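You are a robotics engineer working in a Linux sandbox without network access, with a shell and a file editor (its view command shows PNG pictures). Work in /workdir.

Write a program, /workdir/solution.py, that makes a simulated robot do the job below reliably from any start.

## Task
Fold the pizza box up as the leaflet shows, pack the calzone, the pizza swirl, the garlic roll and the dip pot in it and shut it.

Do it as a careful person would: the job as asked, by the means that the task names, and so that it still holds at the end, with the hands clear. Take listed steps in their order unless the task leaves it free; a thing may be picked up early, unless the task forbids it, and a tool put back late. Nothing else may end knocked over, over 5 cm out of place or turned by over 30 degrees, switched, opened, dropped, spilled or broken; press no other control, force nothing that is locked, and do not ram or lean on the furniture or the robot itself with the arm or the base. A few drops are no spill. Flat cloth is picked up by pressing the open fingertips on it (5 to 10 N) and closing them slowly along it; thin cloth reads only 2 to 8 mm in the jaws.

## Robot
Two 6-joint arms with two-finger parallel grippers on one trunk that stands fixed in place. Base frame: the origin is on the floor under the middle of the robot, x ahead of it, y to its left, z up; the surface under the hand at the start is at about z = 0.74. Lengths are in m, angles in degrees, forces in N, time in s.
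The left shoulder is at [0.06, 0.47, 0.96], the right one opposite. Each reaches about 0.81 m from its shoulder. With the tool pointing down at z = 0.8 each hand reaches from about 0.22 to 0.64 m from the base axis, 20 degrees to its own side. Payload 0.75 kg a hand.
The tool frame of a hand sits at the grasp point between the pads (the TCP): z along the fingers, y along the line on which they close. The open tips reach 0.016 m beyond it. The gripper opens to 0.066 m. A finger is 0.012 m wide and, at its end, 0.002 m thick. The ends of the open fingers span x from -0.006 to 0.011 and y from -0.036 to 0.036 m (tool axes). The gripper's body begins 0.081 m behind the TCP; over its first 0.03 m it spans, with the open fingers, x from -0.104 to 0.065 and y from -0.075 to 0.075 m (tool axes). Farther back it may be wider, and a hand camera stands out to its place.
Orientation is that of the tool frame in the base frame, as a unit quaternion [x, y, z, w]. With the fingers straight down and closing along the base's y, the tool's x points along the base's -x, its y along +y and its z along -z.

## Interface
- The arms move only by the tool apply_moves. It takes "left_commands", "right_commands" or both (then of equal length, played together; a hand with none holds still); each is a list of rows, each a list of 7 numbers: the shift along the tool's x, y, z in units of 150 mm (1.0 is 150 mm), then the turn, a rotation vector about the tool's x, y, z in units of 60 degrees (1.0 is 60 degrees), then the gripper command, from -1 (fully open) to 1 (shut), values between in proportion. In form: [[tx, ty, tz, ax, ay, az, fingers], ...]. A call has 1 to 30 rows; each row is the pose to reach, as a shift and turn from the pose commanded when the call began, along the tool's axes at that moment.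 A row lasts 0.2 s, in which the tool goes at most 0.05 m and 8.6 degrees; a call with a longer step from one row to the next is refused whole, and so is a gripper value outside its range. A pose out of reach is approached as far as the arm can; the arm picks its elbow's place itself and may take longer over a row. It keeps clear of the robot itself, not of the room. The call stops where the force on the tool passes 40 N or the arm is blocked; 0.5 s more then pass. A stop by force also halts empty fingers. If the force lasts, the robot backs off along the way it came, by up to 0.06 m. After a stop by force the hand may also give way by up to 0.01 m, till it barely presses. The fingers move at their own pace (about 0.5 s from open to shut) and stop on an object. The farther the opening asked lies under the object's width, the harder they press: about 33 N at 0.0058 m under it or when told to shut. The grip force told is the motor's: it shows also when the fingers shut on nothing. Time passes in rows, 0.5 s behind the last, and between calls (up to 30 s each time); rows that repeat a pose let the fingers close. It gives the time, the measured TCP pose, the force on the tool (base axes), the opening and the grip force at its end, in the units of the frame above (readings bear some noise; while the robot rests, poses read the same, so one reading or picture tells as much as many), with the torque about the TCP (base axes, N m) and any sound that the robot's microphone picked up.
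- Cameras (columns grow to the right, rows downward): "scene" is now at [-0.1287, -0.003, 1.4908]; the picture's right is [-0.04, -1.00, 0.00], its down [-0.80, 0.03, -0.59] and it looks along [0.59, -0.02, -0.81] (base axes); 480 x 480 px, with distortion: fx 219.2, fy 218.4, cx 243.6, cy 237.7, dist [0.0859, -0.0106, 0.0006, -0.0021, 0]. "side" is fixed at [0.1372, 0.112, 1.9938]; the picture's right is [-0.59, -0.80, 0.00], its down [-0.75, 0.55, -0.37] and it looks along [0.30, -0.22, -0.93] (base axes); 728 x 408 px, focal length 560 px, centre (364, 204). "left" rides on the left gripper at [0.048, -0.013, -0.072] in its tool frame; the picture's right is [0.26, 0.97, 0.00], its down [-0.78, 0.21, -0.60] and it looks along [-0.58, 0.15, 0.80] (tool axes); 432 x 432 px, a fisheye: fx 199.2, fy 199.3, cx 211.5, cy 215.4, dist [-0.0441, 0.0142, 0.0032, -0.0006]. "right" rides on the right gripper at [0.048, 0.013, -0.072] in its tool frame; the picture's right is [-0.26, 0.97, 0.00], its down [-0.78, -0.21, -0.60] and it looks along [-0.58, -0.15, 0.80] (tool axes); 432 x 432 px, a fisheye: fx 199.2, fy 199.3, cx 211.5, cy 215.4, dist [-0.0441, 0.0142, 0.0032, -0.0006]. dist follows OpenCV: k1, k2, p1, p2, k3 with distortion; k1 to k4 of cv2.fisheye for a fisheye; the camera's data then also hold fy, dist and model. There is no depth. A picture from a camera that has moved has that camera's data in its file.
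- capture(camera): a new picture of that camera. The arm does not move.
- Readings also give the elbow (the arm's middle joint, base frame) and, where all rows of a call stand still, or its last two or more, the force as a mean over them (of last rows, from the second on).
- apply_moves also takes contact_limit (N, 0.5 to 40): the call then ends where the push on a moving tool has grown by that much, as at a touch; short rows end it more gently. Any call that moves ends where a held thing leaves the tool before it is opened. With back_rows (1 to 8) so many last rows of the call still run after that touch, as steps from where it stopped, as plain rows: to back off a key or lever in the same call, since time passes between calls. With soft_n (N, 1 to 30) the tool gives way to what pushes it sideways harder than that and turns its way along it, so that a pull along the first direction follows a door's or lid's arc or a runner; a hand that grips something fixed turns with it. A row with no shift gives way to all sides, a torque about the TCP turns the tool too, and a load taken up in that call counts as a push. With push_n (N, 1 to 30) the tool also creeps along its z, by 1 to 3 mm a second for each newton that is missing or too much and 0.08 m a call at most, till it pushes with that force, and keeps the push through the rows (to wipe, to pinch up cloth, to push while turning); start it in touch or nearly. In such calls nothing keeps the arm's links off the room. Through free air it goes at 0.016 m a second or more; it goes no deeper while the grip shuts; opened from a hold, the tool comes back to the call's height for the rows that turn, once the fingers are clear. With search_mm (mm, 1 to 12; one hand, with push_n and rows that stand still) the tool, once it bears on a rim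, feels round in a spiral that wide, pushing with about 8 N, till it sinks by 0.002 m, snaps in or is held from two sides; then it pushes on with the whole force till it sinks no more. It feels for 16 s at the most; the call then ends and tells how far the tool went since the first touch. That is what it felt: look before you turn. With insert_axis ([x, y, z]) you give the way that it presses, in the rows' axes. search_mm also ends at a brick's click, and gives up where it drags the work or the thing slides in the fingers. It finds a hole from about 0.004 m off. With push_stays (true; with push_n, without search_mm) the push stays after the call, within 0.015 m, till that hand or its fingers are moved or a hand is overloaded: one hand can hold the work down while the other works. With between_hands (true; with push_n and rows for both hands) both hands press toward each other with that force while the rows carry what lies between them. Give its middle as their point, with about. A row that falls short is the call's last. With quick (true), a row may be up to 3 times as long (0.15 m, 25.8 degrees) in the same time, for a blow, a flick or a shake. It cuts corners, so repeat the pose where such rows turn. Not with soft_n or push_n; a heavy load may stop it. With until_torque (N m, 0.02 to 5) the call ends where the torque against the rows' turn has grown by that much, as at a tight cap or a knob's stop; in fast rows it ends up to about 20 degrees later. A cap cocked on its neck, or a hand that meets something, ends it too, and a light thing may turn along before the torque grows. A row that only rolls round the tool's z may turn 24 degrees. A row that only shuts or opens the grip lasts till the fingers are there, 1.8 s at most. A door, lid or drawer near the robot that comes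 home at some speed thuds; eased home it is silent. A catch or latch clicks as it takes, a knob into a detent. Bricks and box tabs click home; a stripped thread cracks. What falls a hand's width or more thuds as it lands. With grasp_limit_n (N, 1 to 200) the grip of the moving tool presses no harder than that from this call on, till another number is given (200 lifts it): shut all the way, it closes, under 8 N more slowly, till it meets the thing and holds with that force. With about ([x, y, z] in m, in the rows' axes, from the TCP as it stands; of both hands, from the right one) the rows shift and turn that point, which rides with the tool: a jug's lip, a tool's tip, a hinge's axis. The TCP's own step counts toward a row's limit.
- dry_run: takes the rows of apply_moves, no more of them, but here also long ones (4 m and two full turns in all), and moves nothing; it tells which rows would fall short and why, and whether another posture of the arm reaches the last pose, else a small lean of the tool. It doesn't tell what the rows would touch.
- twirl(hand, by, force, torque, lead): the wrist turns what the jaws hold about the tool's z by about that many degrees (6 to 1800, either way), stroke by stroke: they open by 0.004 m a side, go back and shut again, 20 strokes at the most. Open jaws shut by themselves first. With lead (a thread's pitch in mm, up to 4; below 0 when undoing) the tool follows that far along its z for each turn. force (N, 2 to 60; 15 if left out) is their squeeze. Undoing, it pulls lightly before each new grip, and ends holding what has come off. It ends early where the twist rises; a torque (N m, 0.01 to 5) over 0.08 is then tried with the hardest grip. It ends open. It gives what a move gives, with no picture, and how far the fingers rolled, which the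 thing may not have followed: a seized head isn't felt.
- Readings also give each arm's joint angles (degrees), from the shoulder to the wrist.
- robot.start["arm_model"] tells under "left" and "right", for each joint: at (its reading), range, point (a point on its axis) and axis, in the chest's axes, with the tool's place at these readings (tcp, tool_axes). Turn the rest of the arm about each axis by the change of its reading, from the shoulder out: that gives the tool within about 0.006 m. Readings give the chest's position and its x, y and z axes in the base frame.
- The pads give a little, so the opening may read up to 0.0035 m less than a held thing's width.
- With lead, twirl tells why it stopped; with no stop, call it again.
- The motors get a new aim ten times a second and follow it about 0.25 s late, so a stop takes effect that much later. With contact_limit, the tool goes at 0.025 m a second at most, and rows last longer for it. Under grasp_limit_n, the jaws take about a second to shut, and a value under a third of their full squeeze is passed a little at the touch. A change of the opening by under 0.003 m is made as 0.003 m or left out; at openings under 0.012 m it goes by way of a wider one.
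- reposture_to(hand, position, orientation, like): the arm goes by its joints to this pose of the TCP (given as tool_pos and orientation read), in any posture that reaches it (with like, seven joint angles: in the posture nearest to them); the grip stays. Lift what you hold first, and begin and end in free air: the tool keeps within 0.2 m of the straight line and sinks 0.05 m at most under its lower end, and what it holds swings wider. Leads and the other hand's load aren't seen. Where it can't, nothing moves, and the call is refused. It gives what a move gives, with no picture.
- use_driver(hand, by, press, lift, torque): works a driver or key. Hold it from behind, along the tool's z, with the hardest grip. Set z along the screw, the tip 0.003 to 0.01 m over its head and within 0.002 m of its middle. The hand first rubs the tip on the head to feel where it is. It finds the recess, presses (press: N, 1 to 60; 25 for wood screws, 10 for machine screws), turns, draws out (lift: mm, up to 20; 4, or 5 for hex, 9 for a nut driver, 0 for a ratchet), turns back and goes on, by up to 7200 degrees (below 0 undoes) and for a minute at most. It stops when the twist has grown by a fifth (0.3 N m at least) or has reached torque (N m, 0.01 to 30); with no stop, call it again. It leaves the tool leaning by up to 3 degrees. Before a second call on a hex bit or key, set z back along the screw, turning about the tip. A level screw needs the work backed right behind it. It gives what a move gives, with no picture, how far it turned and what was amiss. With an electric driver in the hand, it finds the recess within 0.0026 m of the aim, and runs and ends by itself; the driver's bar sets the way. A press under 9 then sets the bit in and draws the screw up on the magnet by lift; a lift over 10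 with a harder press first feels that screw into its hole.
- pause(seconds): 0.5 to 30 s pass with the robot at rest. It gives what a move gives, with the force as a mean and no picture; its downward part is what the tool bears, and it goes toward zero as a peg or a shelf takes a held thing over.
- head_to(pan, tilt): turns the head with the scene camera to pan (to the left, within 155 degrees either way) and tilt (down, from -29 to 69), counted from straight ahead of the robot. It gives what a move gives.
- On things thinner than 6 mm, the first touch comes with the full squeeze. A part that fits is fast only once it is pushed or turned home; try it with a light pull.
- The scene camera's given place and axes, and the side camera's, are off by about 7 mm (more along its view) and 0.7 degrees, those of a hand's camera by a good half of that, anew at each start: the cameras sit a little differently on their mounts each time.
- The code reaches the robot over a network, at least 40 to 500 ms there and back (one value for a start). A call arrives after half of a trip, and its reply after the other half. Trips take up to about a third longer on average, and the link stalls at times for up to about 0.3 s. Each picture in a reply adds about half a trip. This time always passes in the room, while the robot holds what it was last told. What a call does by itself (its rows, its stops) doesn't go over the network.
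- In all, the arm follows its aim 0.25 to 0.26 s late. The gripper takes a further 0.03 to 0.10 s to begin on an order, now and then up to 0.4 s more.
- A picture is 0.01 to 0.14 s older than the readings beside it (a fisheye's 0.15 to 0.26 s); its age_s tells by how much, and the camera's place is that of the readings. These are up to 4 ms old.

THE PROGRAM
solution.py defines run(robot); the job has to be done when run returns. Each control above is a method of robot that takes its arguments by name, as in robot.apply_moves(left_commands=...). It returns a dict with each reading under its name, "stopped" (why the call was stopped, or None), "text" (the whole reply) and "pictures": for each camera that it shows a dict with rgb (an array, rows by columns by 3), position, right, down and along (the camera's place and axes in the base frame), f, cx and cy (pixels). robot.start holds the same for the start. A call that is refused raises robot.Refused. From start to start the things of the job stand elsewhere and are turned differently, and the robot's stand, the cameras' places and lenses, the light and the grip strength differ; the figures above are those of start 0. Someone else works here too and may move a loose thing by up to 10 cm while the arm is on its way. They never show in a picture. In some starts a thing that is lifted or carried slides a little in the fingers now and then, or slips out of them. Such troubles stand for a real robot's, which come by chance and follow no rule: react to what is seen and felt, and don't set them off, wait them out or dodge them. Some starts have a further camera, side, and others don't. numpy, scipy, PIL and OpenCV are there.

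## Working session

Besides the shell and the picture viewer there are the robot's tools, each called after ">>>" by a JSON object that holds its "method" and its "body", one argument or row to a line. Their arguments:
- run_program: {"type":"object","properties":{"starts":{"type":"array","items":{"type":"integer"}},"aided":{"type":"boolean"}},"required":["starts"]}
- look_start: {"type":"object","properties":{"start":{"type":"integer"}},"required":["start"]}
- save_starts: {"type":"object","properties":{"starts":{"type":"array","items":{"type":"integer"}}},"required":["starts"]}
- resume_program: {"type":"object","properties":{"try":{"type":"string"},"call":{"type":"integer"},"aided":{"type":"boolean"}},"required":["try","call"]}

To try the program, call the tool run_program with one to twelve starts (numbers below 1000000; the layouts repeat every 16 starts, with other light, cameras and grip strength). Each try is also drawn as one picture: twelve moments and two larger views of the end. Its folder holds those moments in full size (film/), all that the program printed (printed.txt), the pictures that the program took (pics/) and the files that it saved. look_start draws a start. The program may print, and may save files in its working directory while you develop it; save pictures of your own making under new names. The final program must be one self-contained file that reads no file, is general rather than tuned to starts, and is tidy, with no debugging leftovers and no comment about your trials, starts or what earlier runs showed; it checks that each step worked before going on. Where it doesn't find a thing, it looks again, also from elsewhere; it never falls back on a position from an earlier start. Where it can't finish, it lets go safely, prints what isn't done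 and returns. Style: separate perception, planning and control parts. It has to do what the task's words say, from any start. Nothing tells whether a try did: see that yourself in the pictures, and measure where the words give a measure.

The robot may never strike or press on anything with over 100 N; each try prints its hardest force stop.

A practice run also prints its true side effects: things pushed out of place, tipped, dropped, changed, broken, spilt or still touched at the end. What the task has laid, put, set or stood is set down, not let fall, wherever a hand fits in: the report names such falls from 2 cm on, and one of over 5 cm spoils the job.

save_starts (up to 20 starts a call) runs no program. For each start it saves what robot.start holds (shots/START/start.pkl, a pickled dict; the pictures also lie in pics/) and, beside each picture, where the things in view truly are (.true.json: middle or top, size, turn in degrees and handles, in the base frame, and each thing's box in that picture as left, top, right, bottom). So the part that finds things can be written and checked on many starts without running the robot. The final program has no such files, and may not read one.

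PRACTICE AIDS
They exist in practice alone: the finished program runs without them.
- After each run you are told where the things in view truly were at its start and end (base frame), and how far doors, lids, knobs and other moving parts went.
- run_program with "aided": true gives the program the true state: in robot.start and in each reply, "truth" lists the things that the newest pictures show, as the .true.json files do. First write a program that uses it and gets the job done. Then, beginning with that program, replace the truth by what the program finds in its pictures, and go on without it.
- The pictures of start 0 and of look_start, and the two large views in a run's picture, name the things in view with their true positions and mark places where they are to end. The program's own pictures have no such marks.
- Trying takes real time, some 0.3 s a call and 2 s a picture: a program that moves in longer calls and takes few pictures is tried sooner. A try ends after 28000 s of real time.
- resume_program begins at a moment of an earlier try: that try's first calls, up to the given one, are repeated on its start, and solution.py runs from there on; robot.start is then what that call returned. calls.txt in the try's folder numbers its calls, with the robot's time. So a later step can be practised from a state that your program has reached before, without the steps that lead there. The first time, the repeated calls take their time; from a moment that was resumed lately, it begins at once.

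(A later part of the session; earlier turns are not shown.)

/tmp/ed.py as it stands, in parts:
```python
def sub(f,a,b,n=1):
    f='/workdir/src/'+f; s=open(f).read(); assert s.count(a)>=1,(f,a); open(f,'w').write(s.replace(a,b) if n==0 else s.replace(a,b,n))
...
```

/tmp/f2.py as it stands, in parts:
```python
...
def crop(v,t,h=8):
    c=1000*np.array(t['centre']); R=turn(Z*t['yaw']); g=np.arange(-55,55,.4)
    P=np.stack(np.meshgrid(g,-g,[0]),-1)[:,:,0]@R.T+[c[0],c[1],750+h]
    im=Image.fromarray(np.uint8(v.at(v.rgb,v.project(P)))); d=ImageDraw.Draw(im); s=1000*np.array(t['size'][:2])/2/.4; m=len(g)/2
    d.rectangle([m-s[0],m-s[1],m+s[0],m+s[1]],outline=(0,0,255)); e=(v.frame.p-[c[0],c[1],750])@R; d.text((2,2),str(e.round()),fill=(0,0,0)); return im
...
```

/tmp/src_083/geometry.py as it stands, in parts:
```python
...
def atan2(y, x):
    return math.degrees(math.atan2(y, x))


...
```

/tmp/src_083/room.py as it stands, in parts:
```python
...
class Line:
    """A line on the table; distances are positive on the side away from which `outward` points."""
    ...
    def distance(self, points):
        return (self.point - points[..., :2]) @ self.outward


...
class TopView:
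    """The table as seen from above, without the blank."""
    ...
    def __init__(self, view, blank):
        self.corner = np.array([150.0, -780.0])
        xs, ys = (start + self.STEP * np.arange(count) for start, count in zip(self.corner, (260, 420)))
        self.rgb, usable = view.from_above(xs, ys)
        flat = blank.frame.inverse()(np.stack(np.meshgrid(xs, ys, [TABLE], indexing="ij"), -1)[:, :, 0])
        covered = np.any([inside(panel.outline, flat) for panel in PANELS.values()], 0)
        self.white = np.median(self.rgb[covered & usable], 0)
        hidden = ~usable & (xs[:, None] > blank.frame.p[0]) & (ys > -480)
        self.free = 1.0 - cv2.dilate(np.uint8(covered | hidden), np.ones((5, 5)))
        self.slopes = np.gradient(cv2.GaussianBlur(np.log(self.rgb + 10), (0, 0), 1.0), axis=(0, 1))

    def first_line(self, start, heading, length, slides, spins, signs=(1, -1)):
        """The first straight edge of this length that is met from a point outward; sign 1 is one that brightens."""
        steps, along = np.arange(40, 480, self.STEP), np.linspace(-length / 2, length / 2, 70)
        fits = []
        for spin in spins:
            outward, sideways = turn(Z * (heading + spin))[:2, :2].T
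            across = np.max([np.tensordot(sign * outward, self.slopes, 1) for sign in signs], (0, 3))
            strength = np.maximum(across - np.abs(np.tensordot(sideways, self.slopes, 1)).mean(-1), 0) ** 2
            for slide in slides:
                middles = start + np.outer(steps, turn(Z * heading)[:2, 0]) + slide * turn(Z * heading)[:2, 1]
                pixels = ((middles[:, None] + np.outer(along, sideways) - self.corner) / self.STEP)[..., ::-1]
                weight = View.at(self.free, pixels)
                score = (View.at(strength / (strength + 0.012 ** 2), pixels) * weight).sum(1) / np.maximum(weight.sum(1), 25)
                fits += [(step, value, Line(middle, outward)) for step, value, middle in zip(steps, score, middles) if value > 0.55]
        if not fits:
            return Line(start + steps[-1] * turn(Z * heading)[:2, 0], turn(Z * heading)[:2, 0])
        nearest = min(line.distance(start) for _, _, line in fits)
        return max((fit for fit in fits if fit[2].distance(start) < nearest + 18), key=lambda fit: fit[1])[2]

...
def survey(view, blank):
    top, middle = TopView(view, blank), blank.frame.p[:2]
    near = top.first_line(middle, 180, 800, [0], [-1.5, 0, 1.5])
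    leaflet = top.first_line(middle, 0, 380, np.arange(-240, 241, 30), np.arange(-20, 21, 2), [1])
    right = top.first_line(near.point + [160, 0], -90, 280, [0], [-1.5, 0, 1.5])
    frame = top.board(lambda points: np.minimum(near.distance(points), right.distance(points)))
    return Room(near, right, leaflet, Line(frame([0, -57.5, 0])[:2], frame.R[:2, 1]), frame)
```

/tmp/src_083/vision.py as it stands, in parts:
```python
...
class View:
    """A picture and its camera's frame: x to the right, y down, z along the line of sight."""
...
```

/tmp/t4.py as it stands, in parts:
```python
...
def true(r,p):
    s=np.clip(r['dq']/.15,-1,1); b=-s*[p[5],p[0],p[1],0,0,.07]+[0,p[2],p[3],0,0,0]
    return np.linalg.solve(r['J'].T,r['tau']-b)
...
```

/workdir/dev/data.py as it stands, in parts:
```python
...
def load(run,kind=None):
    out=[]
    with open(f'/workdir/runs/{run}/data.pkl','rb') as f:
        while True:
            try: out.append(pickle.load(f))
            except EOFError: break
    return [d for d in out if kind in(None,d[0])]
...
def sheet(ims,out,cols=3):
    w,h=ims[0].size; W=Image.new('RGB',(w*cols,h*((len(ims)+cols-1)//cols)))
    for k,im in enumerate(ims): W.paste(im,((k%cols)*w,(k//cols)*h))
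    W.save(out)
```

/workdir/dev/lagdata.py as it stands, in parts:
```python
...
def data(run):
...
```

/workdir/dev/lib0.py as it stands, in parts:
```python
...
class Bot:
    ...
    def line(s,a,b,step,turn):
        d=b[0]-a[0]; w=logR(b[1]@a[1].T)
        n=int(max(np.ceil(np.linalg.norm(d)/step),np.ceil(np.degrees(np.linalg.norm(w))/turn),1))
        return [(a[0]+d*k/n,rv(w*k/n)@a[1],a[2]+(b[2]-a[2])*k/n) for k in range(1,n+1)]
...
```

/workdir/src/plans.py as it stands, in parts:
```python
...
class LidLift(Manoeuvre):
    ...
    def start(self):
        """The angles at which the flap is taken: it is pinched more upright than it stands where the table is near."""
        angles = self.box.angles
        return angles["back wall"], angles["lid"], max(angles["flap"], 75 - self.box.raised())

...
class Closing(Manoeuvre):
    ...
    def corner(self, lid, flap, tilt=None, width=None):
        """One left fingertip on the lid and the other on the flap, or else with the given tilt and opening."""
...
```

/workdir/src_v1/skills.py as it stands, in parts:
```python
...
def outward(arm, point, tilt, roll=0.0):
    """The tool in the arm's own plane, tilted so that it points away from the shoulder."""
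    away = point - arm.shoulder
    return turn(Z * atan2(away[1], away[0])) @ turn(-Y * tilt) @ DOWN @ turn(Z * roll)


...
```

```bash
cd /workdir; cat src/plans.py
```

```text
from food import *

# ---------------------------------------------------------------------------
# Planning: the tool's poses in each manoeuvre
# ---------------------------------------------------------------------------

OPEN = 66.0
DOWN = np.diag([-1.0, 1.0, -1.0])
CREASE_MOMENT = 140.0
HAND = np.array([(x, y, z) for x in (-28, 28) for y in (-75, 75) for z in (-81, -125)]
                + [(-104, y, z) for y in (-22, 22) for z in (-81, -125)]
                + [(65, y, z) for y in (-20, 20) for z in (-60, -100)]
                + [(x, y, -225) for x in (-40, 40) for y in (-40, 40)], float)


def fingertip(side=0, width=0.0):
    """The end of a finger's inner face in the tool frame; side 0 is between the two."""
    return np.array([2.5, side * width / 2, 16.0])


@dataclass
class Aim:
    """A tool frame, a jaw opening, and the wrench to exert there (about the TCP, N and N m)."""

    frame: Frame
    width: float
    wrench: np.ndarray = field(default_factory=lambda: np.zeros(6))

    @staticmethod
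    def tip_at(point, R, width, side=0, force=(0, 0, 0)):
        return Aim(Frame(R, point - R @ fingertip(side, width)), width).pushing(force, point)

    def pushing(self, force, point=None):
        lever = self.frame.R @ fingertip() if point is None else point - self.frame.p
        return replace(self, wrench=self.wrench + np.r_[force, np.cross(lever / 1000, force)])

    def twisting(self, torque):
        return replace(self, wrench=self.wrench + np.r_[0, 0, 0, self.frame.R[:, 2] * torque])

    def shifted(self, shift):
        return Aim(self.frame.shifted(shift), self.width)

    def backed(self, distance):
        return self.shifted(-distance * self.frame.R[:, 2])

    def opened(self, width):
        return Aim(self.frame, width)

    def hull(self):
        fingers = [(2.5, side * (self.width / 2 + out), z) for side in (-1, 1) for out, z in ((2, 16), (10, -10), (18, -35), (32, -60))]
        return self.frame(np.r_[fingers, HAND])

    def way_to(self, other, step, swing):
        shift, vector = other.frame.p - self.frame.p, turn_vector(other.frame.R @ self.frame.R.T)
        count = max(1, math.ceil(norm(shift) / step), math.ceil(norm(vector) / swing))
        return [Aim(Frame(turn(vector * s) @ self.frame.R, self.frame.p + shift * s),
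                    self.width + (other.width - self.width) * s,
                    self.wrench + (other.wrench - self.wrench) * s)
                for s in np.arange(1, count + 1) / count]


def pointing(z, y):
    """Tool axes with the fingers along z, closing along y."""
    z = unit(z)
    y = unit(y - z * (y @ z))
    return np.c_[np.cross(y, z), y, z]


def leaning(box, tilt, roll=0.0):
    """The tool leaning towards the box's front; unrolled, it closes across the box with its camera below."""
    return box.frame.R @ turn(-X * tilt) @ pointing(-Z, X) @ turn(Z * roll)


class Manoeuvre:
    """The poses of one piece of work on a box; `option` is one of the ways in which it can be done.

    The wrist has to stay bent by `BEND`, since the force readings are wild where it is straight.
    """

    OPTIONS, BEND = (0,), 7

    def __init__(self, box, option, name=None):
        self.box, self.option, self.name = box, option, name

    def poses(self):
        """The aims that the left and the right arm pass through."""
        return [], []

    def footing(self):
        """Points that need the table under them."""
        return []

    def states(self):
        """The shapes that the box takes on the table."""
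        return [self.box]


class Slide(Manoeuvre):
    """Both open fingertips of the right hand on the base, to drag the blank."""

    def aim(self):
        return Aim.tip_at(self.box.frame([0, -10, CARD]), leaning(self.box, 0, 180), OPEN)

    def hover(self):
        return self.aim().shifted(Z * 100)

    def poses(self):
        return [], [self.aim()]


class Straddle(Manoeuvre):
    """The right hand astride a crease, slanted along it: the inner finger on the parent panel's side."""

    OPTIONS = (0, 10, -10, 20, -20)

    def __init__(self, box, option, name, along=0.0):
        super().__init__(box, option, name)
        self.crease, self.length = box.crease(name) @ Frame(p=Y * along), PANELS[name].length
        self.outer = 1 if name.startswith("near") else -1

    def orientation(self, lean):
        return self.crease.R @ turn(-Y * lean) @ turn(-X * self.option) @ pointing(-Z, self.outer * X)

    def standing(self, inside, lean, width, height=0.0, force=np.zeros(3), share=0.0):
        """The inner fingertip on the parent panel; the outer one bears a share of the force."""
        point = self.crease([-inside, 0, CARD / 2 + height])
        aim = Aim.tip_at(point, self.orientation(lean), width, -self.outer, force * (1 - share))
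        return aim.pushing(force * share, aim.frame(fingertip(self.outer, width)))

    def on_flap(self, angle, radius, lean, width, side, press=0.0):
        """One fingertip on its face of the flap (side 1 is the outer one)."""
        point = self.crease(turn(-Y * angle) @ [radius, 0, -side * CARD / 2])
        return Aim.tip_at(point, self.orientation(lean), width, side * self.outer, -Z * press)

    def gripping(self, angle, depth, lean=None, press=0.0):
        """The flap between the jaws; where the tool leans less than the flap, the jaws part just enough."""
        lean = angle - 90 if lean is None else lean
        gap = (depth + 5) * sin(angle - 90 - lean)
        aim = self.on_flap(angle, self.length - depth, lean, CARD + gap, 1, press)
        return aim if gap > 1 else replace(aim, width=0)

    def hover(self):
        return self.standing(18, 0, OPEN, 116)

    def poses(self):
        return [], [self.gripping(90, 20).opened(26)]


class Handle(Straddle):
    """The grip that steadies the box while its front is folded: on the near side, leaning away from the left hand."""

    OPTIONS = (20,)

    def __init__(self, box, option=20, name="near side"):
        super().__init__(box, option, name, 58)

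    def held(self, lift=0.0):
        return self.gripping(90, 20).shifted(Z * lift)


class Lever(Straddle):
    """Levering a raised flap farther up, with this grip, press on the pivot and push along the panel."""

    BEND = 15
    LEANS = (0, 2.5, 5, 8, 11, 14, 18, 22, 26, 30)
    GRIP, PRESS, PUSH = 9.0, 20.0, 4.0

    def reach(self, angle):
        """How far the flap's edge lies beyond the crease."""
        return self.length * cos(angle) + CARD / 2 * sin(angle)

    def poses(self):
        return [], [self.hover(), *[self.standing(18, lean, OPEN - lean / 2) for lean in (0, 14, 22, 30)]]

    def footing(self):
        return [self.crease([-18, 0, 0]), self.crease([self.length + 2, 0, 0])]


class Prise(Lever):
    """Levering a flat flap off the table, which needs a firm hand that is square to the crease."""

    OPTIONS = (0,)
    LEANS = (-1, 0.5, 2, 3.5, 5, 7, 9) + Lever.LEANS[4:]
    GRIP, PRESS, PUSH = 19.0, 32.0, 7.0

    def poses(self):
        return [], super().poses()[1][:-1]


class Overfold(Straddle):
    """Folding a flap far enough past upright for it to spring back to upright."""

    DEPTH, GOAL = 14.0, 146.0

    def way(self):
        return [self.gripping(angle, self.DEPTH, min(angle - 90, 50), 15 * ((angle - 85) / (self.GOAL - 85)) ** 2)
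                for angle in np.linspace(90, self.GOAL, 12)]

    def poses(self):
        return [], [self.hover(), self.gripping(80, self.DEPTH)] + self.way()[1::2]

    def footing(self):
        return [self.crease([10, 0, 0])]


class Ear(Manoeuvre):
    """The upright right hand on both faces of an ear, while the left one holds the blank down."""

    def __init__(self, box, option, name):
        super().__init__(box, option, name)
        crease = box.crease(name)
        self.up = np.sign(crease.R[2, 1])
        self.hinge, self.out = crease([0, self.up * 8.5, 0]), unit(crease.R[:, 0] * [1, 1, 0])
        self.goal = 163.0 if "front" in name else 175.0
        self.anchor = box.frame([-72 if name == "far front ear" else 72, 185, CARD])

    def aim(self, angle, width, roll=0.0, press=0.0):
        along = turn(-Z * self.up * angle) @ self.out
        R = turn(-Z * self.up * roll) @ pointing(-Z, np.cross(along, Z))
        return Aim.tip_at(self.hinge + along * (PANELS[self.name].length - 17), R, width, force=-Z * press)

    def hold(self):
        return Aim.tip_at(self.anchor, leaning(self.box, 28), 0)

    def poses(self):
        way = [self.aim(angle, 0) for angle in (-40, 0, 45, 90, 135, self.goal)]
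        return [self.hold()], [self.aim(-40, 24).shifted(Z * 20)] + way

    def footing(self):
        return [self.anchor]


class Scoop(Manoeuvre):
    """The lower finger of the open left hand lifts the front, while the right hand tips the box to let it under."""

    ACROSS, LIFT = -57.0, 62.0

    def finger(self, point, tilt):
        R = leaning(self.box, tilt, -90)
        return Aim.tip_at(point, R, OPEN, int(np.sign(R[:, 1] @ self.box.frame.R[:, 1])))

    def under(self, along, height):
        return self.finger(self.box.frame([self.ACROSS, along, height]), 42)

    def behind(self, wall, tilt=42):
        return self.finger(self.box.folded(front_wall=wall).placements()["front wall"]([self.ACROSS, 132.5, 0]), tilt)

    def extent(self):
        """How far the front reaches out."""
        at, back = self.box.placements(), self.box.frame.inverse()
        return max(back(at[name]([0, end, 0]))[1] for name, end in (("wall top", 148), ("inner wall", 201)))

    def way(self):
        """In front of the edge, under it, and on up towards the front wall."""
        edge = self.extent()
        return [self.under(edge + 21, 18), self.under(edge - 27, 16), self.under(edge - 41, min(34, edge - 128))]

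    def hover(self):
        return self.under(190, 110)

    def poses(self):
        left = [self.hover(), *self.way(), self.behind(45), self.behind(90)]
        return left, [Handle(self.box).held(lift).opened(26) for lift in (0, self.LIFT)]


class RollOver(Scoop):
    """One left fingertip behind the front wall and the other behind the inner wall, rolling both over the ears."""

    KEYS = [(45, 14, 30, 50, 0), (60, 14, 32, 52, 20), (75, 14, 32, 52, 50), (90, 16, 32, 50, 55), (90, 45, 32, 50, 50),
            (90, 70, 32, 42), (90, 90, 33, 25), (90, 105, 34, 10), (90, 120, 35, 0), (90, 140, 37, 0)]

    def aim(self, wall, top, radius, tilt, width=None, share=1.0):
        """Without a given width, the jaws open just so far that the outer finger backs the front wall."""
        first = min(max(top / 2, top - 10), 90)
        at = self.box.folded(front_wall=wall, wall_top=first, inner_wall=top - first).placements()
        inner, hinge = at["inner wall"]([self.ACROSS, 151.3 + radius, 0]), at["front wall"]([self.ACROSS, 96.5, 0])
        R = leaning(self.box, tilt, -90)
        side = -int(np.sign(R[:, 1] @ self.box.frame.R[:, 1]))
        across, normal = -side * R[:, 1], at["front wall"].R[:, 2]
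        push = at["inner wall"].R[:, 2] * CREASE_MOMENT / (radius + 3) * share
        if width is not None:
            return Aim.tip_at(inner, R, width, side, push)
        width = (hinge - inner) @ normal / (across @ normal)
        lever = norm(inner + across * width - hinge) if tilt > 91 - wall else 46
        lack = CREASE_MOMENT * share - np.cross(inner - hinge, push) @ self.box.frame.R[:, 0]
        return Aim.tip_at(inner, R, width, side, push).pushing(normal * max(lack, 0) / lever,
                                                               hinge + at["front wall"].R[:, 1] * lever)

    def entry(self):
        """The shut fingers in front of the inner wall's free edge, and then under it."""
        first, edge = self.aim(*self.KEYS[0]), self.box.placements()["inner wall"]([self.ACROSS, 201, 0])
        return [Aim.tip_at(edge + self.box.frame.R @ [0, ahead, -17], first.frame.R, 0) for ahead in (20, -8)]

    def hover(self):
        return self.under(150, 125)

    def poses(self):
        entry = RollOver(self.box.folded(front_wall=45, curl=0), 0).entry()
        left = [*entry, *[self.aim(*key) for key in self.KEYS[::2]], Seat(self.box, 0).around(10)]
        return left, [Handle(self.box).held().opened(26)]

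    def states(self):
        return [self.box.folded(front_wall=min(self.box.angles["front wall"], 45))]


class Seat(Manoeuvre):
    """Squeezing the rolled wall until its tabs find their slots, and pressing them in from above."""

    def around(self, width, height=9.0):
        R = leaning(self.box, 0, -90)
        side = int(np.sign(R[:, 1] @ self.box.frame.R[:, 1]))
        return Aim.tip_at(self.box.frame([Scoop.ACROSS, 99, height]), R, width, side)

    def on_top(self):
        return Aim.tip_at(self.box.frame([-20, 90, 52.5]), leaning(self.box, 0, 180), 0)

    def hover(self):
        return self.around(OPEN, 130)

    def poses(self):
        return [], [self.around(10), self.on_top()]


class LidLift(Manoeuvre):
    """The right hand on the flap, creasing the back wall, the lid and the flap, while the left one holds the base."""

    DEPTH = 18.0
    KEYS = [(0, 0, 70), (30, 8, 50), (60, 8, 25), (91, 8, 5), (91, 38, -15), (88, 22, 0), (60, 16, 45), (35, 5, 129), (46, 15, 76)]
    DWELL = (KEYS[4], KEYS[7])

    def aim(self, wall, lid, flap):
        return Straddle(self.box.folded(back_wall=wall, lid=lid), 0, "flap").gripping(flap, self.DEPTH)

    def start(self):
        """The angles at which the flap is taken: it is pinched more upright than it stands where the table is near."""
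        angles = self.box.angles
        return angles["back wall"], angles["lid"], max(angles["flap"], 75 - self.box.raised())

    def hover(self):
        """Upright over the lid's end."""
        flat = Straddle(self.box.folded(back_wall=0, lid=0), 0, "flap")
        return flat.standing(70, 0, OPEN, 110).shifted(self.box.crease("flap").p - flat.crease.p)

    def hold(self):
        return Aim.tip_at(self.box.frame([-30, 20, CARD]), leaning(self.box, 38, -90), 0)

    def poses(self):
        return [self.hold()], [self.aim(*key) for key in self.KEYS]


class Closing(Manoeuvre):
    """The right hand pushes the lid over and then backs the box; the left one tucks the flap in."""

    TUCK = [(70, 80), (71, 92), (72, 102), (73, 112), (77, 112), (80, 110)]

    def hold(self):
        return Aim.tip_at(self.box.frame([-35, 93, 51.5]), leaning(self.box, 38, -90), 0)

    def hover(self):
        return self.hold().backed(90)

    def on_lid(self, wall, lid):
        point = self.box.folded(back_wall=wall, lid=lid).placements()["lid"]([20, -239, 0])
        return Aim.tip_at(point, self.box.frame.R @ turn(X * np.interp(wall, [40, 90], [65, 55])) @ DOWN, 0)

    def backstop(self, gap, rise=0.0):
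        return Aim.tip_at(self.box.frame([-15, -98 - gap, 40 + rise]), self.box.frame.R @ turn(X * 50) @ DOWN, 0)

    def corner(self, lid, flap, tilt=None, width=None):
        """One left fingertip on the lid and the other on the flap, or else with the given tilt and opening."""
        at = self.box.folded(back_wall=90, lid=lid, flap=flap).placements()
        upper = at["lid"]([-15, -295, 0])
        if tilt is None:
            span = (at["flap"]([-15, -350, 0]) - upper) @ self.box.frame.R
            tilt, width = atan2(-span[2], span[1]), norm(span)
        R = leaning(self.box, tilt, -90)
        return Aim.tip_at(upper, R, width, int(np.sign(-R[:, 1] @ self.box.frame.R[:, 1])))

    def poses(self):
        left = [self.hold(), self.corner(69, 74, 8, 62).shifted(Z * 40), self.corner(73, 112), self.corner(90, 90, 8, 62)]
        return left, [self.on_lid(*key) for key in ((42, 14), (65, 14), (90, 14), (90, 68))] + [self.backstop(1), self.backstop(30, 40)]


def holding(tilt, bank=0.0):
    """The tool's frame from the foot of a piece of food, heading along x, with the fingertips just off the ground."""
    R = turn(X * bank) @ turn(-Y * tilt) @ DOWN
    lowest = min((R @ [x, y, 16])[2] for x in (-6, 11) for y in (-30, 30))
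    return Frame(R, -(R @ [2.5, 0, 8]) * [1, 1, 0] + Z * (0.5 - lowest))


class Packing(Manoeuvre):
    """The left hand setting the food down; each slot has its place in the box, the tool's heading and its tilt."""

    SLOTS = {"calzone": (-38, 24, 0, 20), "pizza swirl": (35, 36, 10, 20),
             "garlic roll": (35, -30, 15, 31), "dip pot": (-32, -50, 15, 31)}

    def slot(self, food):
        across, along, heading, _ = self.SLOTS[food]
        return self.box.frame @ Frame(turn(Z * (heading - 90)), [across, along, CARD])

    def aim(self, food, hold):
        """A hand that leans far is righted a little, to keep its camera above the other pieces."""
        excess = max(0, atan2(hold.R[0, 2], -hold.R[2, 2]) - 35)
        return Aim(self.slot(food) @ Frame(turn(Y * excess), Z * (1 + 20 * sin(excess))) @ hold, 0)

    def hover(self):
        return Aim.tip_at(self.box.frame([0, 70, 130]), leaning(self.box, 10), OPEN)

    def poses(self):
        aims = [self.aim(food, holding(slot[3])).opened(56) for food, slot in self.SLOTS.items()]
        return aims + [aim.shifted(Z * 70) for aim in aims], []


@dataclass
class Picking:
    """The left hand round a piece of food, leaning as it will in the box."""

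    place: Frame
    hold: Frame
    margin: float = 0.0

    def aim(self):
        return Aim(self.place @ self.hold, OPEN)

    def hover(self):
        return self.aim().backed(70).shifted(Z * 20)


# ---------------------------------------------------------------------------
# Planning: where on the table a manoeuvre is done
# ---------------------------------------------------------------------------


class Planner:
    """Rates places for the box, given as rows of x, y and yaw, by the least margin in millimetres that they leave."""

    AMPLE = 25.0

    def __init__(self, room, shoulders):
        self.room, self.shoulders = room, shoulders

    @staticmethod
    def carried(points, places, anchored=True):
        """Points of a box at the origin, for the box at each place."""
        points, angle = np.reshape(points, (-1, 3)), np.radians(places[:, 2:])
        x = np.cos(angle) * points[:, 0] - np.sin(angle) * points[:, 1] + places[:, :1] * anchored
        y = np.sin(angle) * points[:, 0] + np.cos(angle) * points[:, 1] + places[:, 1:2] * anchored
        return np.stack([x, y, np.broadcast_to(points[:, 2], x.shape)], -1)

    @staticmethod
    def reach(shoulder, wrists, fingers, jaws, least=Manoeuvre.BEND):
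        """The margin to the stretched and the folded arm and to the wrist's limits; `jaws` is None if they may flip."""
        def dot(a, b):
            return (a * b).sum(-1)

        def angle(a, b, axis):
            return np.abs(np.degrees(np.arctan2(dot(np.cross(a, b), axis), dot(a, b))))

        away = wrists - shoulder
        level, distance = np.hypot(away[..., 0], away[..., 1]), np.linalg.norm(away, axis=-1)
        slope = link_slopes(away)[1]
        forearm = away * [1, 1, 0] * (np.cos(slope) / level)[..., None] + Z * np.sin(slope)[..., None]
        bend, pitch = np.degrees(np.arccos(np.clip(dot(forearm, fingers), -1, 1))), np.cross(forearm, fingers)
        margins = [585 - distance, distance - 230, 3 * (bend - least), 3 * (126 - bend), 150 - angle(np.cross(Z, away), pitch, forearm)]
        return np.minimum.reduce(margins + ([] if jaws is None else [2 * (170 - angle(pitch, jaws, fingers))]))

    def clearance(self, points):
        """The margin to the room; a lack of it weighs much more than one of reach."""
        clearance = self.room.clearance(points)
        return 5 + np.minimum(clearance, 5 * clearance)

    def parts(self, manoeuvre, places):
        corners = [frame(np.c_[PANELS[name].outline, np.zeros(len(PANELS[name].outline))])
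                   for box in manoeuvre.states() for name, frame in box.placements().items()]
        footing = manoeuvre.footing() + [manoeuvre.box.frame([x, y, 0]) for x in (-70, 70) for y in (-140, 70)]
        parts = [self.clearance(self.carried(np.vstack(corners), places)), self.room.support(self.carried(footing, places)) + 10]
        for shoulder, aims in zip(self.shoulders, manoeuvre.poses()):
            if aims:
                parts.append(self.clearance(self.carried([aim.hull() for aim in aims], places)))
                fingers, jaws = (self.carried([aim.frame.R[:, i] for aim in aims], places, False) for i in (2, 1))
                wrists = self.carried([aim.backed(WRIST).frame.p for aim in aims], places)
                parts.append(self.reach(shoulder, wrists, fingers, None if isinstance(manoeuvre, Ear) else jaws, manoeuvre.BEND))
        return np.array([part.min(1) for part in parts])

    def margins(self, kind, name, box, places):
        """For each option of a kind of manoeuvre, the margin at each place."""
        origin = replace(box, frame=Frame(p=Z * TABLE))
        return np.array([self.parts(kind(origin, option, name), places).min(0) for option in kind.OPTIONS])

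    def rate(self, work, box, places):
        return np.min([self.margins(kind, name, box, places).max(0) for kind, name in work], 0)

    def manoeuvre(self, kind, name, box):
        """The manoeuvre for the box where it is, with the first option that leaves ample margin, or the best."""
        margins = self.margins(kind, name, box, box.place[None])[:, 0]
        return kind(box, kind.OPTIONS[np.minimum(margins, self.AMPLE).argmax()], name)

    def best_place(self, work, box, may_turn=True):
        """The box at the best place for a list of manoeuvres, and the margin there."""
        yaws = range(-36, 37, 6) if may_turn else [box.yaw]
        places = np.stack(np.meshgrid(range(240, 501, 20), range(-380, -39, 20), yaws), -1).reshape(-1, 3)
        for steps in (np.array([7, 7, 2 * may_turn]), None):
            margins = self.rate(work, box, places)
            merit = np.minimum(margins, 1.8 * self.AMPLE) - np.linalg.norm((places - box.place) * [1, 1, 3], axis=1) / 25
            best = merit.argmax()
            if steps is not None:
                places = places[best] + steps * np.stack(np.meshgrid(*[np.arange(-2, 3)] * 3), -1).reshape(-1, 3)
        return box.at(places[best]), margins[best]

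    @staticmethod
    def above(points, things, radius):
        """How far points stay beside or above upright cylinders with these tops."""
        apart = points[..., None, :] - things
        return np.maximum(np.hypot(apart[..., 0], apart[..., 1]) - radius, apart[..., 2]).min(-1)

    def headroom(self, aims, box):
        """For each aim, how far the hand stays from the room and above the box."""
        hulls, rim = np.array([aim.hull() for aim in aims]), placed(box, Edges.PANEL[::3], Edges.POINT[::3])
        return np.minimum(self.above(hulls, rim, 35), self.room.clearance(hulls)).min(-1)

    def picking(self, food, places, box):
        """The way to take a piece of food that is in reach and clear of the platform, the box and the other pieces."""
        place, shoulder, least = places[food], self.shoulders[0], Packing.SLOTS[food][3]
        heading = atan2(*(place.p - shoulder)[1::-1])
        if food == "calzone":
            heading += (place.yaw - heading + 90) % 180 - 90
        rim = placed(box, Edges.PANEL[::3], Edges.POINT[::3])
        others = np.array([Z * -1e3] + [other.p + Z * 24 for name, other in places.items() if name != food])

        def plan(swing, tilt, bank):
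            picking = Picking(Frame(turn(Z * (heading + swing)), place.p), holding(tilt, bank))
            aims = picking.aim(), picking.hover()
            hull, axes = aims[0].hull(), np.array([aim.frame.R for aim in aims])
            reach = self.reach(shoulder, np.array([aim.backed(WRIST).frame.p for aim in aims]), axes[..., 2], axes[..., 1])
            margins = [reach, self.room.surroundings(hull) + 5, self.above(hull, others, 25), self.above(hull, rim, 8), [10]]
            return replace(picking, margin=np.concatenate(margins).min() - 0.05 * abs(swing) - 0.1 * (tilt - least) + 0.25 * bank)

        swings = (0, -10, 10) if food == "calzone" else range(-60, 61, 15)
        options = product(swings, range(least, 48, 3), (0, -6, -12, -18))
        return max((plan(*option) for option in options), key=lambda picking: picking.margin)


def overviews(arm, box, name):
    """Aims high above a crease, from which the hand's camera looks both ways along it."""
    crease = box.crease(name)
    away = (crease([25, 0, 0]) - arm.shoulder) * [1, 1, 0]
    point = (arm.shoulder + away * min(1, 540 / norm(away))) * [1, 1, 0] + Z * (TABLE + 190)
    found = []
    for heading in (90, 270):
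        for offset in (0, 20, -20):
            aim = Aim(Frame(turn(Z * (crease.yaw + heading + offset)) @ DOWN, point), OPEN)
            q = arm.posture(aim.frame)
            if q is not None and abs(q[5]) < 170:
                found.append((-abs(q[5] - arm.wanted[5]), aim))
                break
    return [aim for _, aim in sorted(found, key=lambda item: item[0])]


def lookout(arm, point):
    """An aim from which the hand's camera looks down on a point, or as near to that as the arm reaches."""
    away = (point - arm.shoulder) * [1, 1, 0]
    over = (arm.shoulder + unit(away) * np.clip(norm(away) - 10, 260, 545)) * [1, 1, 0] + Z * (TABLE + 155)
    return Aim(Frame(turn(Z * atan2(away[1], away[0])) @ DOWN, over), OPEN)


def calibration_poses(arm, blank, room, count=10):
    """Tool frames from which a hand's camera sees the blank, in postures as unlike each other as can be."""
    random, found = np.random.default_rng(1), []
    along, lean = ((-220, 60), (-30, 30)) if arm.name == "right" else ((-40, 100), (-50, 5))
    for _ in range(20000):
        target = blank.frame([random.uniform(-30, 30), random.uniform(*along), 0])
        R = turn(X * random.uniform(*lean)) @ turn(Y * random.uniform(-30, 25)) @ turn(Z * random.uniform(-150, 150)) @ DOWN
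        sight = R @ arm.seat.R[:, 2]
        aim = Aim(Frame(R, target + sight / sight[2] * random.uniform(200, 260) - R @ arm.seat.p), OPEN)
        if (sight[2] < -0.6 and aim.hull()[:, 2].min() > TABLE + 105 and room.clearance(aim.hull()).min() > 60
                and 270 < norm(aim.backed(WRIST).frame.p - arm.shoulder) < 560):
            q = arm.posture(aim.frame)
            if q is not None and 18 < q[4] < 115 and abs(q[3]) < 90 and abs(q[5]) < 160:
                found.append((q, aim))
        if len(found) == 120:
            break
    if len(found) < count:
        raise Failure(f"the {arm.name} hand cannot look at the blank")
    postures, chosen = np.array([q for q, _ in found]) / [15, 15, 20, 25, 20, 60], [0]
    while len(chosen) < count:
        chosen.append(int(np.linalg.norm(postures[:, None] - postures[chosen], axis=2).min(1).argmax()))
    return [found[i][1] for i in sorted(chosen, key=lambda i: postures[i, 5])]
```

```bash
cd /workdir; cat dev/data.py; cat src/devjob.py; ls runs | tail -24; cat dev/mock.py | head -80
```

```text
import sys,pickle,glob; sys.path.insert(0,'/workdir/src')
from devjob import *
from PIL import Image, ImageDraw
def load(run,kind=None):
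    out=[]
    with open(f'/workdir/runs/{run}/data.pkl','rb') as f:
        while True:
            try: out.append(pickle.load(f))
            except EOFError: break
    return [d for d in out if kind in(None,d[0])]
def overlay(view,box,scale=1.5,panels=PANELS,label='',colour=(255,0,0),box2=None):
    im=Image.fromarray(np.uint8(view.rgb)); im=im.resize((int(im.width*scale),int(im.height*scale)),Image.LANCZOS); d=ImageDraw.Draw(im)
    for b,c in((box2,(0,200,0)),(box,colour)):
        if b is None: continue
        e=Edges(b,view); p=(view.project(e.points(b))+.5)*scale-.5
        for (x,y),cut in zip(p,e.either==0): d.point((x,y),fill=c if cut else (0,80,255)); d.point((x+1,y),fill=c if cut else (0,80,255))
    d.text((3,3),label,fill=(255,255,0)); return im
def sheet(ims,out,cols=3):
    w,h=ims[0].size; W=Image.new('RGB',(w*cols,h*((len(ims)+cols-1)//cols)))
    for k,im in enumerate(ims): W.paste(im,((k%cols)*w,(k//cols)*h))
    W.save(out)
from job import *
from aided import *
import traceback
class Dev(Job):
    def note(self,*a):
        with open('detail.txt','a') as f: print('%d t%.0f'%(self.robot.calls,self.robot.clock),*a,file=f)
    def keep(self,kind,*data):
        with open('data.pkl','ab') as f: pickle.dump((kind,self.robot.calls,*data),f)
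    def look(self,views):
        t=truebox(self.robot); cr=[n for k in self.box.unsure for n in(CURL if k=='curl' else[k])]; before=self.box
        self.keep('look',[(v.picture,v.frame) for v in views],self.box,t)
        super().look(views)
        e=self.box.place-t.place; e[2]=(e[2]+180)%360-180
        bad=norm(e*[1,1,3])>14 or any(abs(self.box.angles[n]-t.angles[n])>14 for n in cr)
        self.note('look',len(views),'at',t.place,'moved',t.place-before.place,'err',e,*['%s %.0f(%+.0f)'%(SHORT[TN.get(n,n)],t.angles[n],self.box.angles[n]-t.angles[n]) for n in cr],'BAD'*bad)
    def see_food(self,view,middle,reach):
        T={n:self.robot.truth[n] for n in FOODS if n in self.robot.truth}
        P={n:Frame(turn(Z*t['yaw']),[1000*t['centre'][0],1000*t['centre'][1],1000*t['foot_top_z'][0]]) for n,t in T.items()}
        self.keep('foods',view.picture,view.frame,middle,reach,self.room,self.box,P,T)
        seen=super().see_food(view,middle,reach)
        self.note('foods',*['%s %s e%.0f'%(n[:3],p.p.round(),norm(p.p-P[n].p) if n in P else -1) for n,p in seen.items()]); return seen
    def lies_ready(self,food,plan):
        t=self.robot.truth[food]; r=super().lies_ready(food,plan); t=self.robot.truth[food]
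        self.keep('ready',self.robot.log[-1][3]['pictures']['left'],self.left.zero,self.left.mount,food,plan,self.room,t,self.left.reply)
        self.note('ready',food,r,'off %.0f'%norm(1000*np.array(t['centre'][:2])-plan.place.p[:2])); return r
    def carry_food(self,plan,goal):
        r=super().carry_food(plan,goal)
        if not r: print('LOST',self.robot.calls)
        return r
    def lever(self,plan):
        a=truebox(self.robot); c=self.robot.calls
        try: super().lever(plan)
        finally:
            b=truebox(self.robot); top=max([0]+[t.get('now',0) for cc,n,k,r in self.robot.log if cc>c for t in r.get('truth') or [] if t['name'].endswith(TN[plan.name])])
            self.note('lever from %d %s %.0f>%.0f>%.0f'%(c,SHORT[TN[plan.name]],a.angles[plan.name],top,b.angles[plan.name]),'d %.0f %.0f %.0f'%tuple(b.place-a.place))
    def station(self,work):
        g=self.better_place(work)
        if g is not None: self.note('station',work[0][0].__name__,self.box.place,'->',g.place)
        super().station(work)
def drive(robot,resume=None,until=99,cls=Dev,fresh=False,step=None,tries=3):
    spy=Spy(robot)
    if resume: job,first=restore(spy,'/workdir/runs/'+resume); job.__class__=cls
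    else: job,first=cls(spy),0
    if fresh:
        spy.calls=fresh
        for a in job.arms: a.reply=robot.start; a.restart(a.width)
        job.box=truebox(spy)
    job.food=getattr(job,'food',{})
    for a in job.arms: a.adrift=getattr(a,'adrift',False)
    if step is not None: first=step
    try:
        for k,(label,step) in enumerate(job.steps()):
            if k<first: continue
            if k>=until: break
            for attempt in range(tries):
                try: step(); break
                except Failure as e:
                    where=[f.name for f in traceback.extract_tb(e.__traceback__)][1:4]
                    job.note('FAIL',label,e,where,spy.state()); print('FAIL',label,spy.calls,str(e)[:70],where[-1])
                    job.clear()
                    if attempt==tries-1: return
            job.note(spy.state()); job.note('done',label); checkpoint(spy,(job,k+1),str(k+1))
            if k==0 and not resume: job.keep('room',job.room,job.box,job.eye,job.scene().picture); checkpoint(spy,(job,k+1),str(k+1))
        else: job.clear()
    except Exception: print(traceback.format_exc()[-900:])
    finally:
        spy._w=[]; spy.show('END '+label)
        spy.log=[(c,n,k,{a:b for a,b in r.items() if a not in('pictures','arm_model')}) for c,n,k,r in spy.log]; spy.save()
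083_start55
083_start57
083_start58
083_start59
084_start64
084_start66
084_start67
084_start69
084_start72
084_start74
084_start76
084_start77
084_start78
084_start79
085_start74
085_start79
085_start81
085_start83
085_start84
085_start86
085_start87
085_start89
085_start90
085_start91
import sys,pickle,os; sys.path.insert(0,'/workdir/src')
from devjob import *
os.chdir('/tmp')
class Fake:
    class Refused(Exception): pass
    def __init__(s,st):
        s.start=st; s.state={k:v for k,v in st.items() if k not in('pictures','truth')}; s.t=0; s.calls=0; s.clock=0; s.held={'left':None,'right':None}
        chest=Frame(p=1000*np.array(st['chest position'])); s.kin={h:Kinematics(st['arm_model'][h],chest) for h in('left','right')}
    def apply_moves(s,**kw):
        s.calls+=1
        for h in('left','right'):
            rows=kw.get(h+'_commands')
            if not rows: continue
            assert len(rows)<=30
            f=Frame(Rotation.from_quat(s.state[h+'_orientation']).as_matrix(),1000*np.array(s.state[h+'_tool_pos'])); J=np.array(s.state[h+'_joint angles']); q=J[Kinematics.JOINTS]
            for r in rows:
                g=f@Frame(turn(60*np.array(r[3:6])),150*np.array(r[:3])); q,ok=s.kin[h].inverse(g,q)
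                if not ok: print('  mock: row out of reach',h,g.p.round())
            s.clock+=0.2*len(rows)+0.7
            J[Kinematics.JOINTS]=q; w=(1-r[6])*33
            s.state={**s.state,h+'_orientation':Rotation.from_matrix(g.R).as_quat(),h+'_tool_pos':g.p/1000,h+'_joint angles':J,h+'_grip_width':max(w,3 if h=='right' else 45*getattr(s,'full',0))/1000,h+'_finger_force':30,h+'_ft_force':[0,0,22],h+'_torque':[0,0,0]}
        return {**s.state,'stopped':None,'text':''}
    def pause(s,seconds): s.clock+=seconds; return {**s.state,'stopped':None,'text':''}
Arm.view=lambda s: None
class Mock(Job):
    def prepare(s):
        s.room,s.box=s.given; s.planner=Planner(s.room,[a.shoulder for a in s.arms])
        for a in s.arms: a.fly(s.parking(a))
        for a in s.arms:
            for aim in calibration_poses(a,s.box,s.room): s.travel(a,aim)
            s.park(a)
    def look(s,views): s.robot.clock+=1; s.looks+=len(views); s.box=replace(s.box,unsure={})
    def lever(s,plan):
        Arm.contact_force=lambda a:np.array([0,0,26.])+plan.crease.R[:,0]*5; super().lever(plan); s.box=s.box.folded(**{plan.name:s.box.angles[plan.name]+21}).loosened({plan.name:(0,1)})
        if plan.name.endswith('side'): s.box=s.box.folded(**{plan.name.replace('side',e):-30 for e in('front ear','back ear')})
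    def scene(s): return None
    def lies_ready(s,f,p): return True
    def seat_tabs(s,a): super().seat_tabs(a); s.left.clicks+=2
    def scoop(s,p,h): super().scoop(p,h); s.box=s.box.folded(front_wall=46).loosened(FRONT)
    def see_food(s,view,middle,reach):
        P={f:(Packing(s.box,0).slot(f) if f in s.done else s.room.board_frame@Frame(turn(Z*(-84)),[-120+80*k,0,0])) for k,f in enumerate(FOODS)}
        seen={f:p for f,p in P.items() if norm((p.p-middle)[:2])<reach}; s.food|=seen; return seen
    def carry_food(s,plan,goal):
        s.robot.full=True; r=super().carry_food(plan,goal); s.robot.full=False; s.done.add(list(FOODS)[len(s.done)]); return r
    def station(s,work):
        if s.better_place(work) is not None: s.moves+=work[0][0].__name__[:2]+' '
        super().station(work)
R=pickle.load(open('/tmp/rooms.pkl','rb'))
R[5][0].leaflet=Line(np.array([630,-260.]),turn(Z*6)[:2,0]); R[10][0].leaflet=Line(np.array([520,-300.]),turn(Z*5)[:2,0])
R={n:(R[n][0],Box(R[n][1].frame,R[n][1].angles)) for n in range(16)}
for n in (list(map(int,sys.argv[1:])) or range(16)):
    st=pickle.load(open(f'/workdir/shots/{n}/start.pkl','rb')); f=Fake(st); j=Mock(f); j.given=R[n]; j.looks=0; j.done=set(); j.moves=''; t0=time.time()
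    for label,step in j.steps():
        try: step()
        except Failure as e: print(n,'FAIL',label,e,j.box.place.round(),[x.name+':%d'%x.lineno for x in traceback.extract_tb(e.__traceback__)][1:4]); break
    print(n,'calls',f.calls,'sim %.0f'%f.clock,'looks',j.looks,'moves',j.moves,'cpu %.0f'%(time.time()-t0))
```

```bash
cd /workdir; cat > /tmp/leaf.py <<'E'
import sys; sys.path.insert(0,'/workdir/dev')
from data import *
ims=[]
for run in sys.argv[1:]:
    _,_,room,box,eye,pic=load(run,'room')[0]
    v=View(pic,eye); top=TopView(v,box); r=survey(v,box)
    im=Image.fromarray(np.uint8(np.clip(top.rgb,0,255))[::-1,::-1]).resize((840,520),Image.LANCZOS); d=ImageDraw.Draw(im)
    def px(p): return (840-2*(p[1]-top.corner[1])/3-1,520-2*(p[0]-top.corner[0])/3-1)
    for l,c in((room.leaflet,'red'),(r.leaflet,'cyan'),(r.near,'blue'),(r.right,'blue'),(r.board,'green')):
        s=np.array([-l.outward[1],l.outward[0]]); d.line([px(l.point+s*190),px(l.point-s*190)],fill=c)
    ims.append(im); ims.append(Image.fromarray(pic['rgb']).resize((520,520)).crop((0,0,840,520)))
sheet(ims,'/tmp/m.png',2)
E
python /tmp/leaf.py 085_start90 085_start74
```

```text
(no output)
```

View /tmp/m.png

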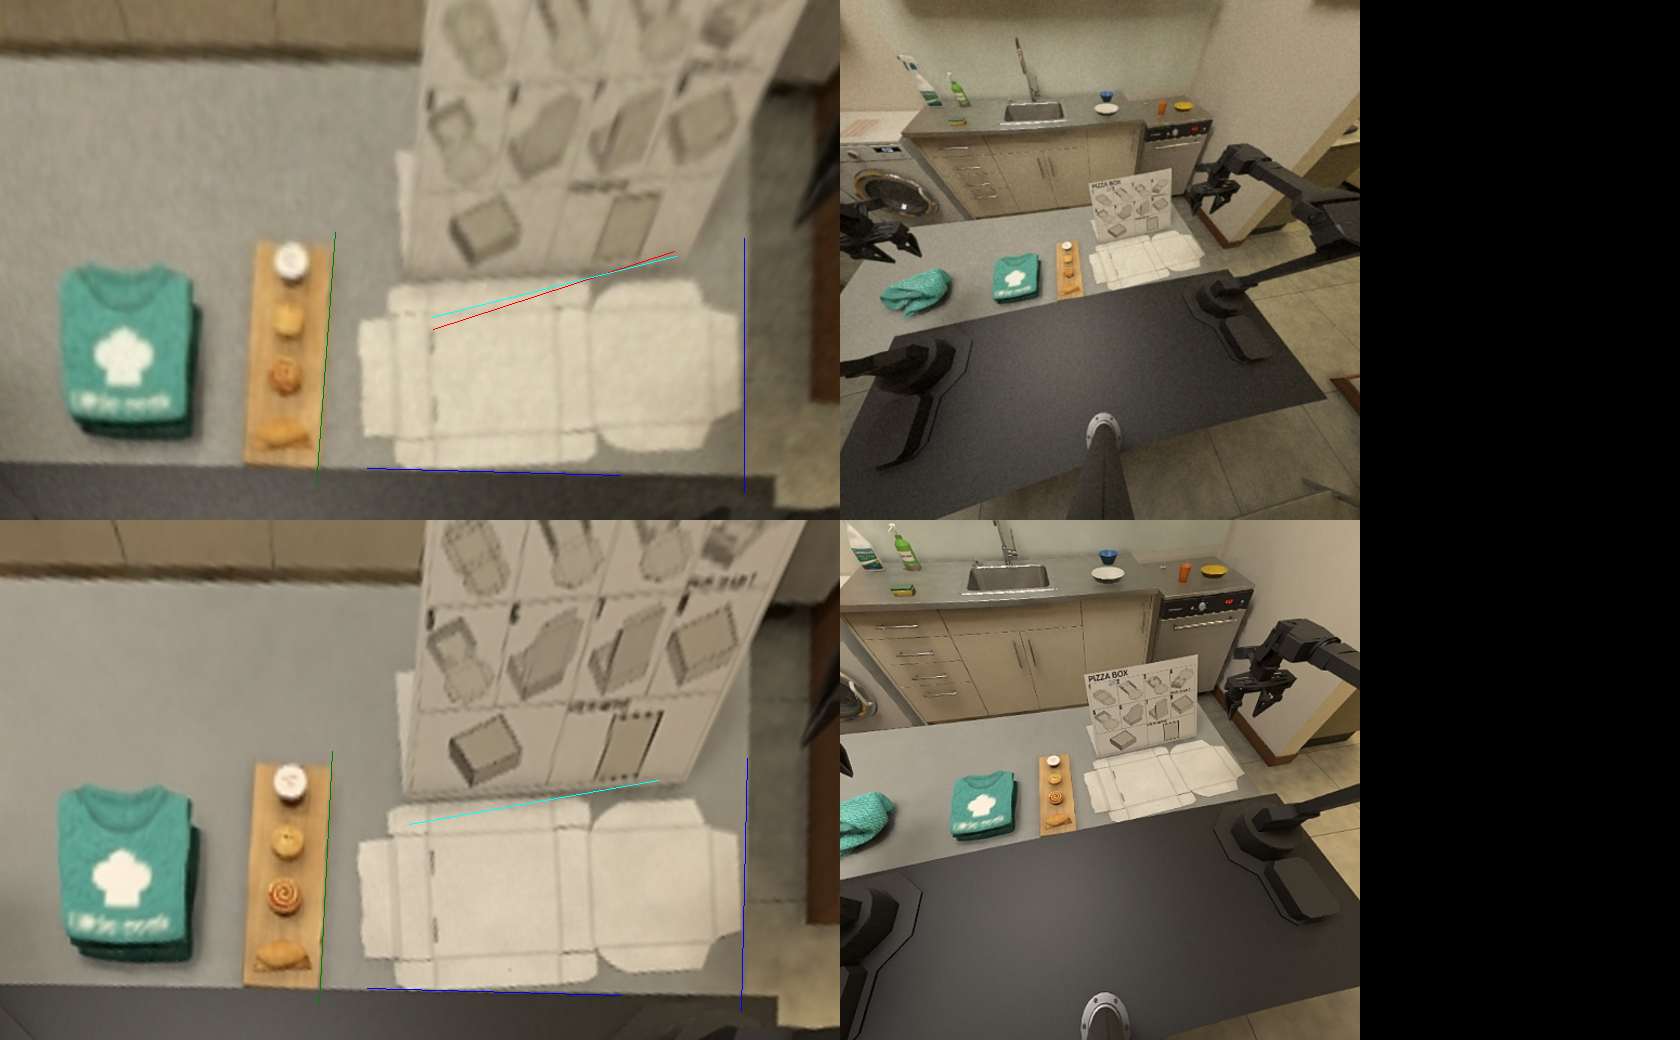

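```bash
cd /workdir; cat > /tmp/e.py <<'E'
exec(open('/tmp/ed.py').read())
sub('room.py',"""        self.free = 1.0 - cv2.dilate(np.uint8(covered | hidden), np.ones((5, 5)))
""","""        self.free = 1.0 - cv2.dilate(np.uint8(covered | hidden), np.ones((5, 5)))
        self.blank = 1.0 * cv2.erode(np.uint8(covered), np.ones((3, 3)))
""")
sub('room.py',"""                fits += [(step, value, Line(middle, outward)) for step, value, middle in zip(steps, score, middles) if value > 0.55]
""","""                score *= View.at(self.blank, pixels).max(1) < 0.5
                fits += [(step, value, Line(middle, outward)) for step, value, middle in zip(steps, score, middles) if value > 0.55]
""")
E
python /tmp/e.py; cat > /tmp/leaf2.py <<'E'
import sys,json,os; sys.path.insert(0,'/workdir/dev')
from data import *
rows=[]
for p in sorted(glob.glob('/workdir/runs/08*/data.pkl'))+sorted(glob.glob('/workdir/runs/07*/data.pkl')):
    run=p.split('/')[-2]; d=load(run,'room')
    if not d: continue
    _,_,room,box,eye,pic=d[0]; n=int(run.split('start')[1])
    st=pickle.load(open(f'/workdir/shots/{n%16}/start.pkl','rb'))
    T=json.load(open(glob.glob(f'/workdir/shots/{n%16}/pics/*scene*.true.json')[0]))
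    T=T if isinstance(T,list) else T['things']
    t=[x for x in T if 'leaflet' in x['name']][0]; c=1000*np.array(t['centre'])
    r=survey(View(pic,eye),box)
    f=lambda r:'%4.0f %4.0f | near %.0f %.1f right %.0f'%(r.leaflet.distance(c),atan2(*r.leaflet.outward[::-1]),r.near.point[0],atan2(*-r.near.outward[::-1]),r.right.point[1])
    rows.append((n%16,run,f(room),'  ->  ',f(r),'yaw',t['yaw']))
for r in sorted(rows): print(*r)
E
python /tmp/leaf2.py
```

```text
Traceback (most recent call last):
  File "/tmp/leaf2.py", line 11, in <module>
    t=[x for x in T if 'leaflet' in x['name']][0]; c=1000*np.array(t['centre'])
      ~~~~~~~~~~~~~~~~~~~~~~~~~~~~~~~~~~~~~~~~^^^
IndexError: list index out of range
```

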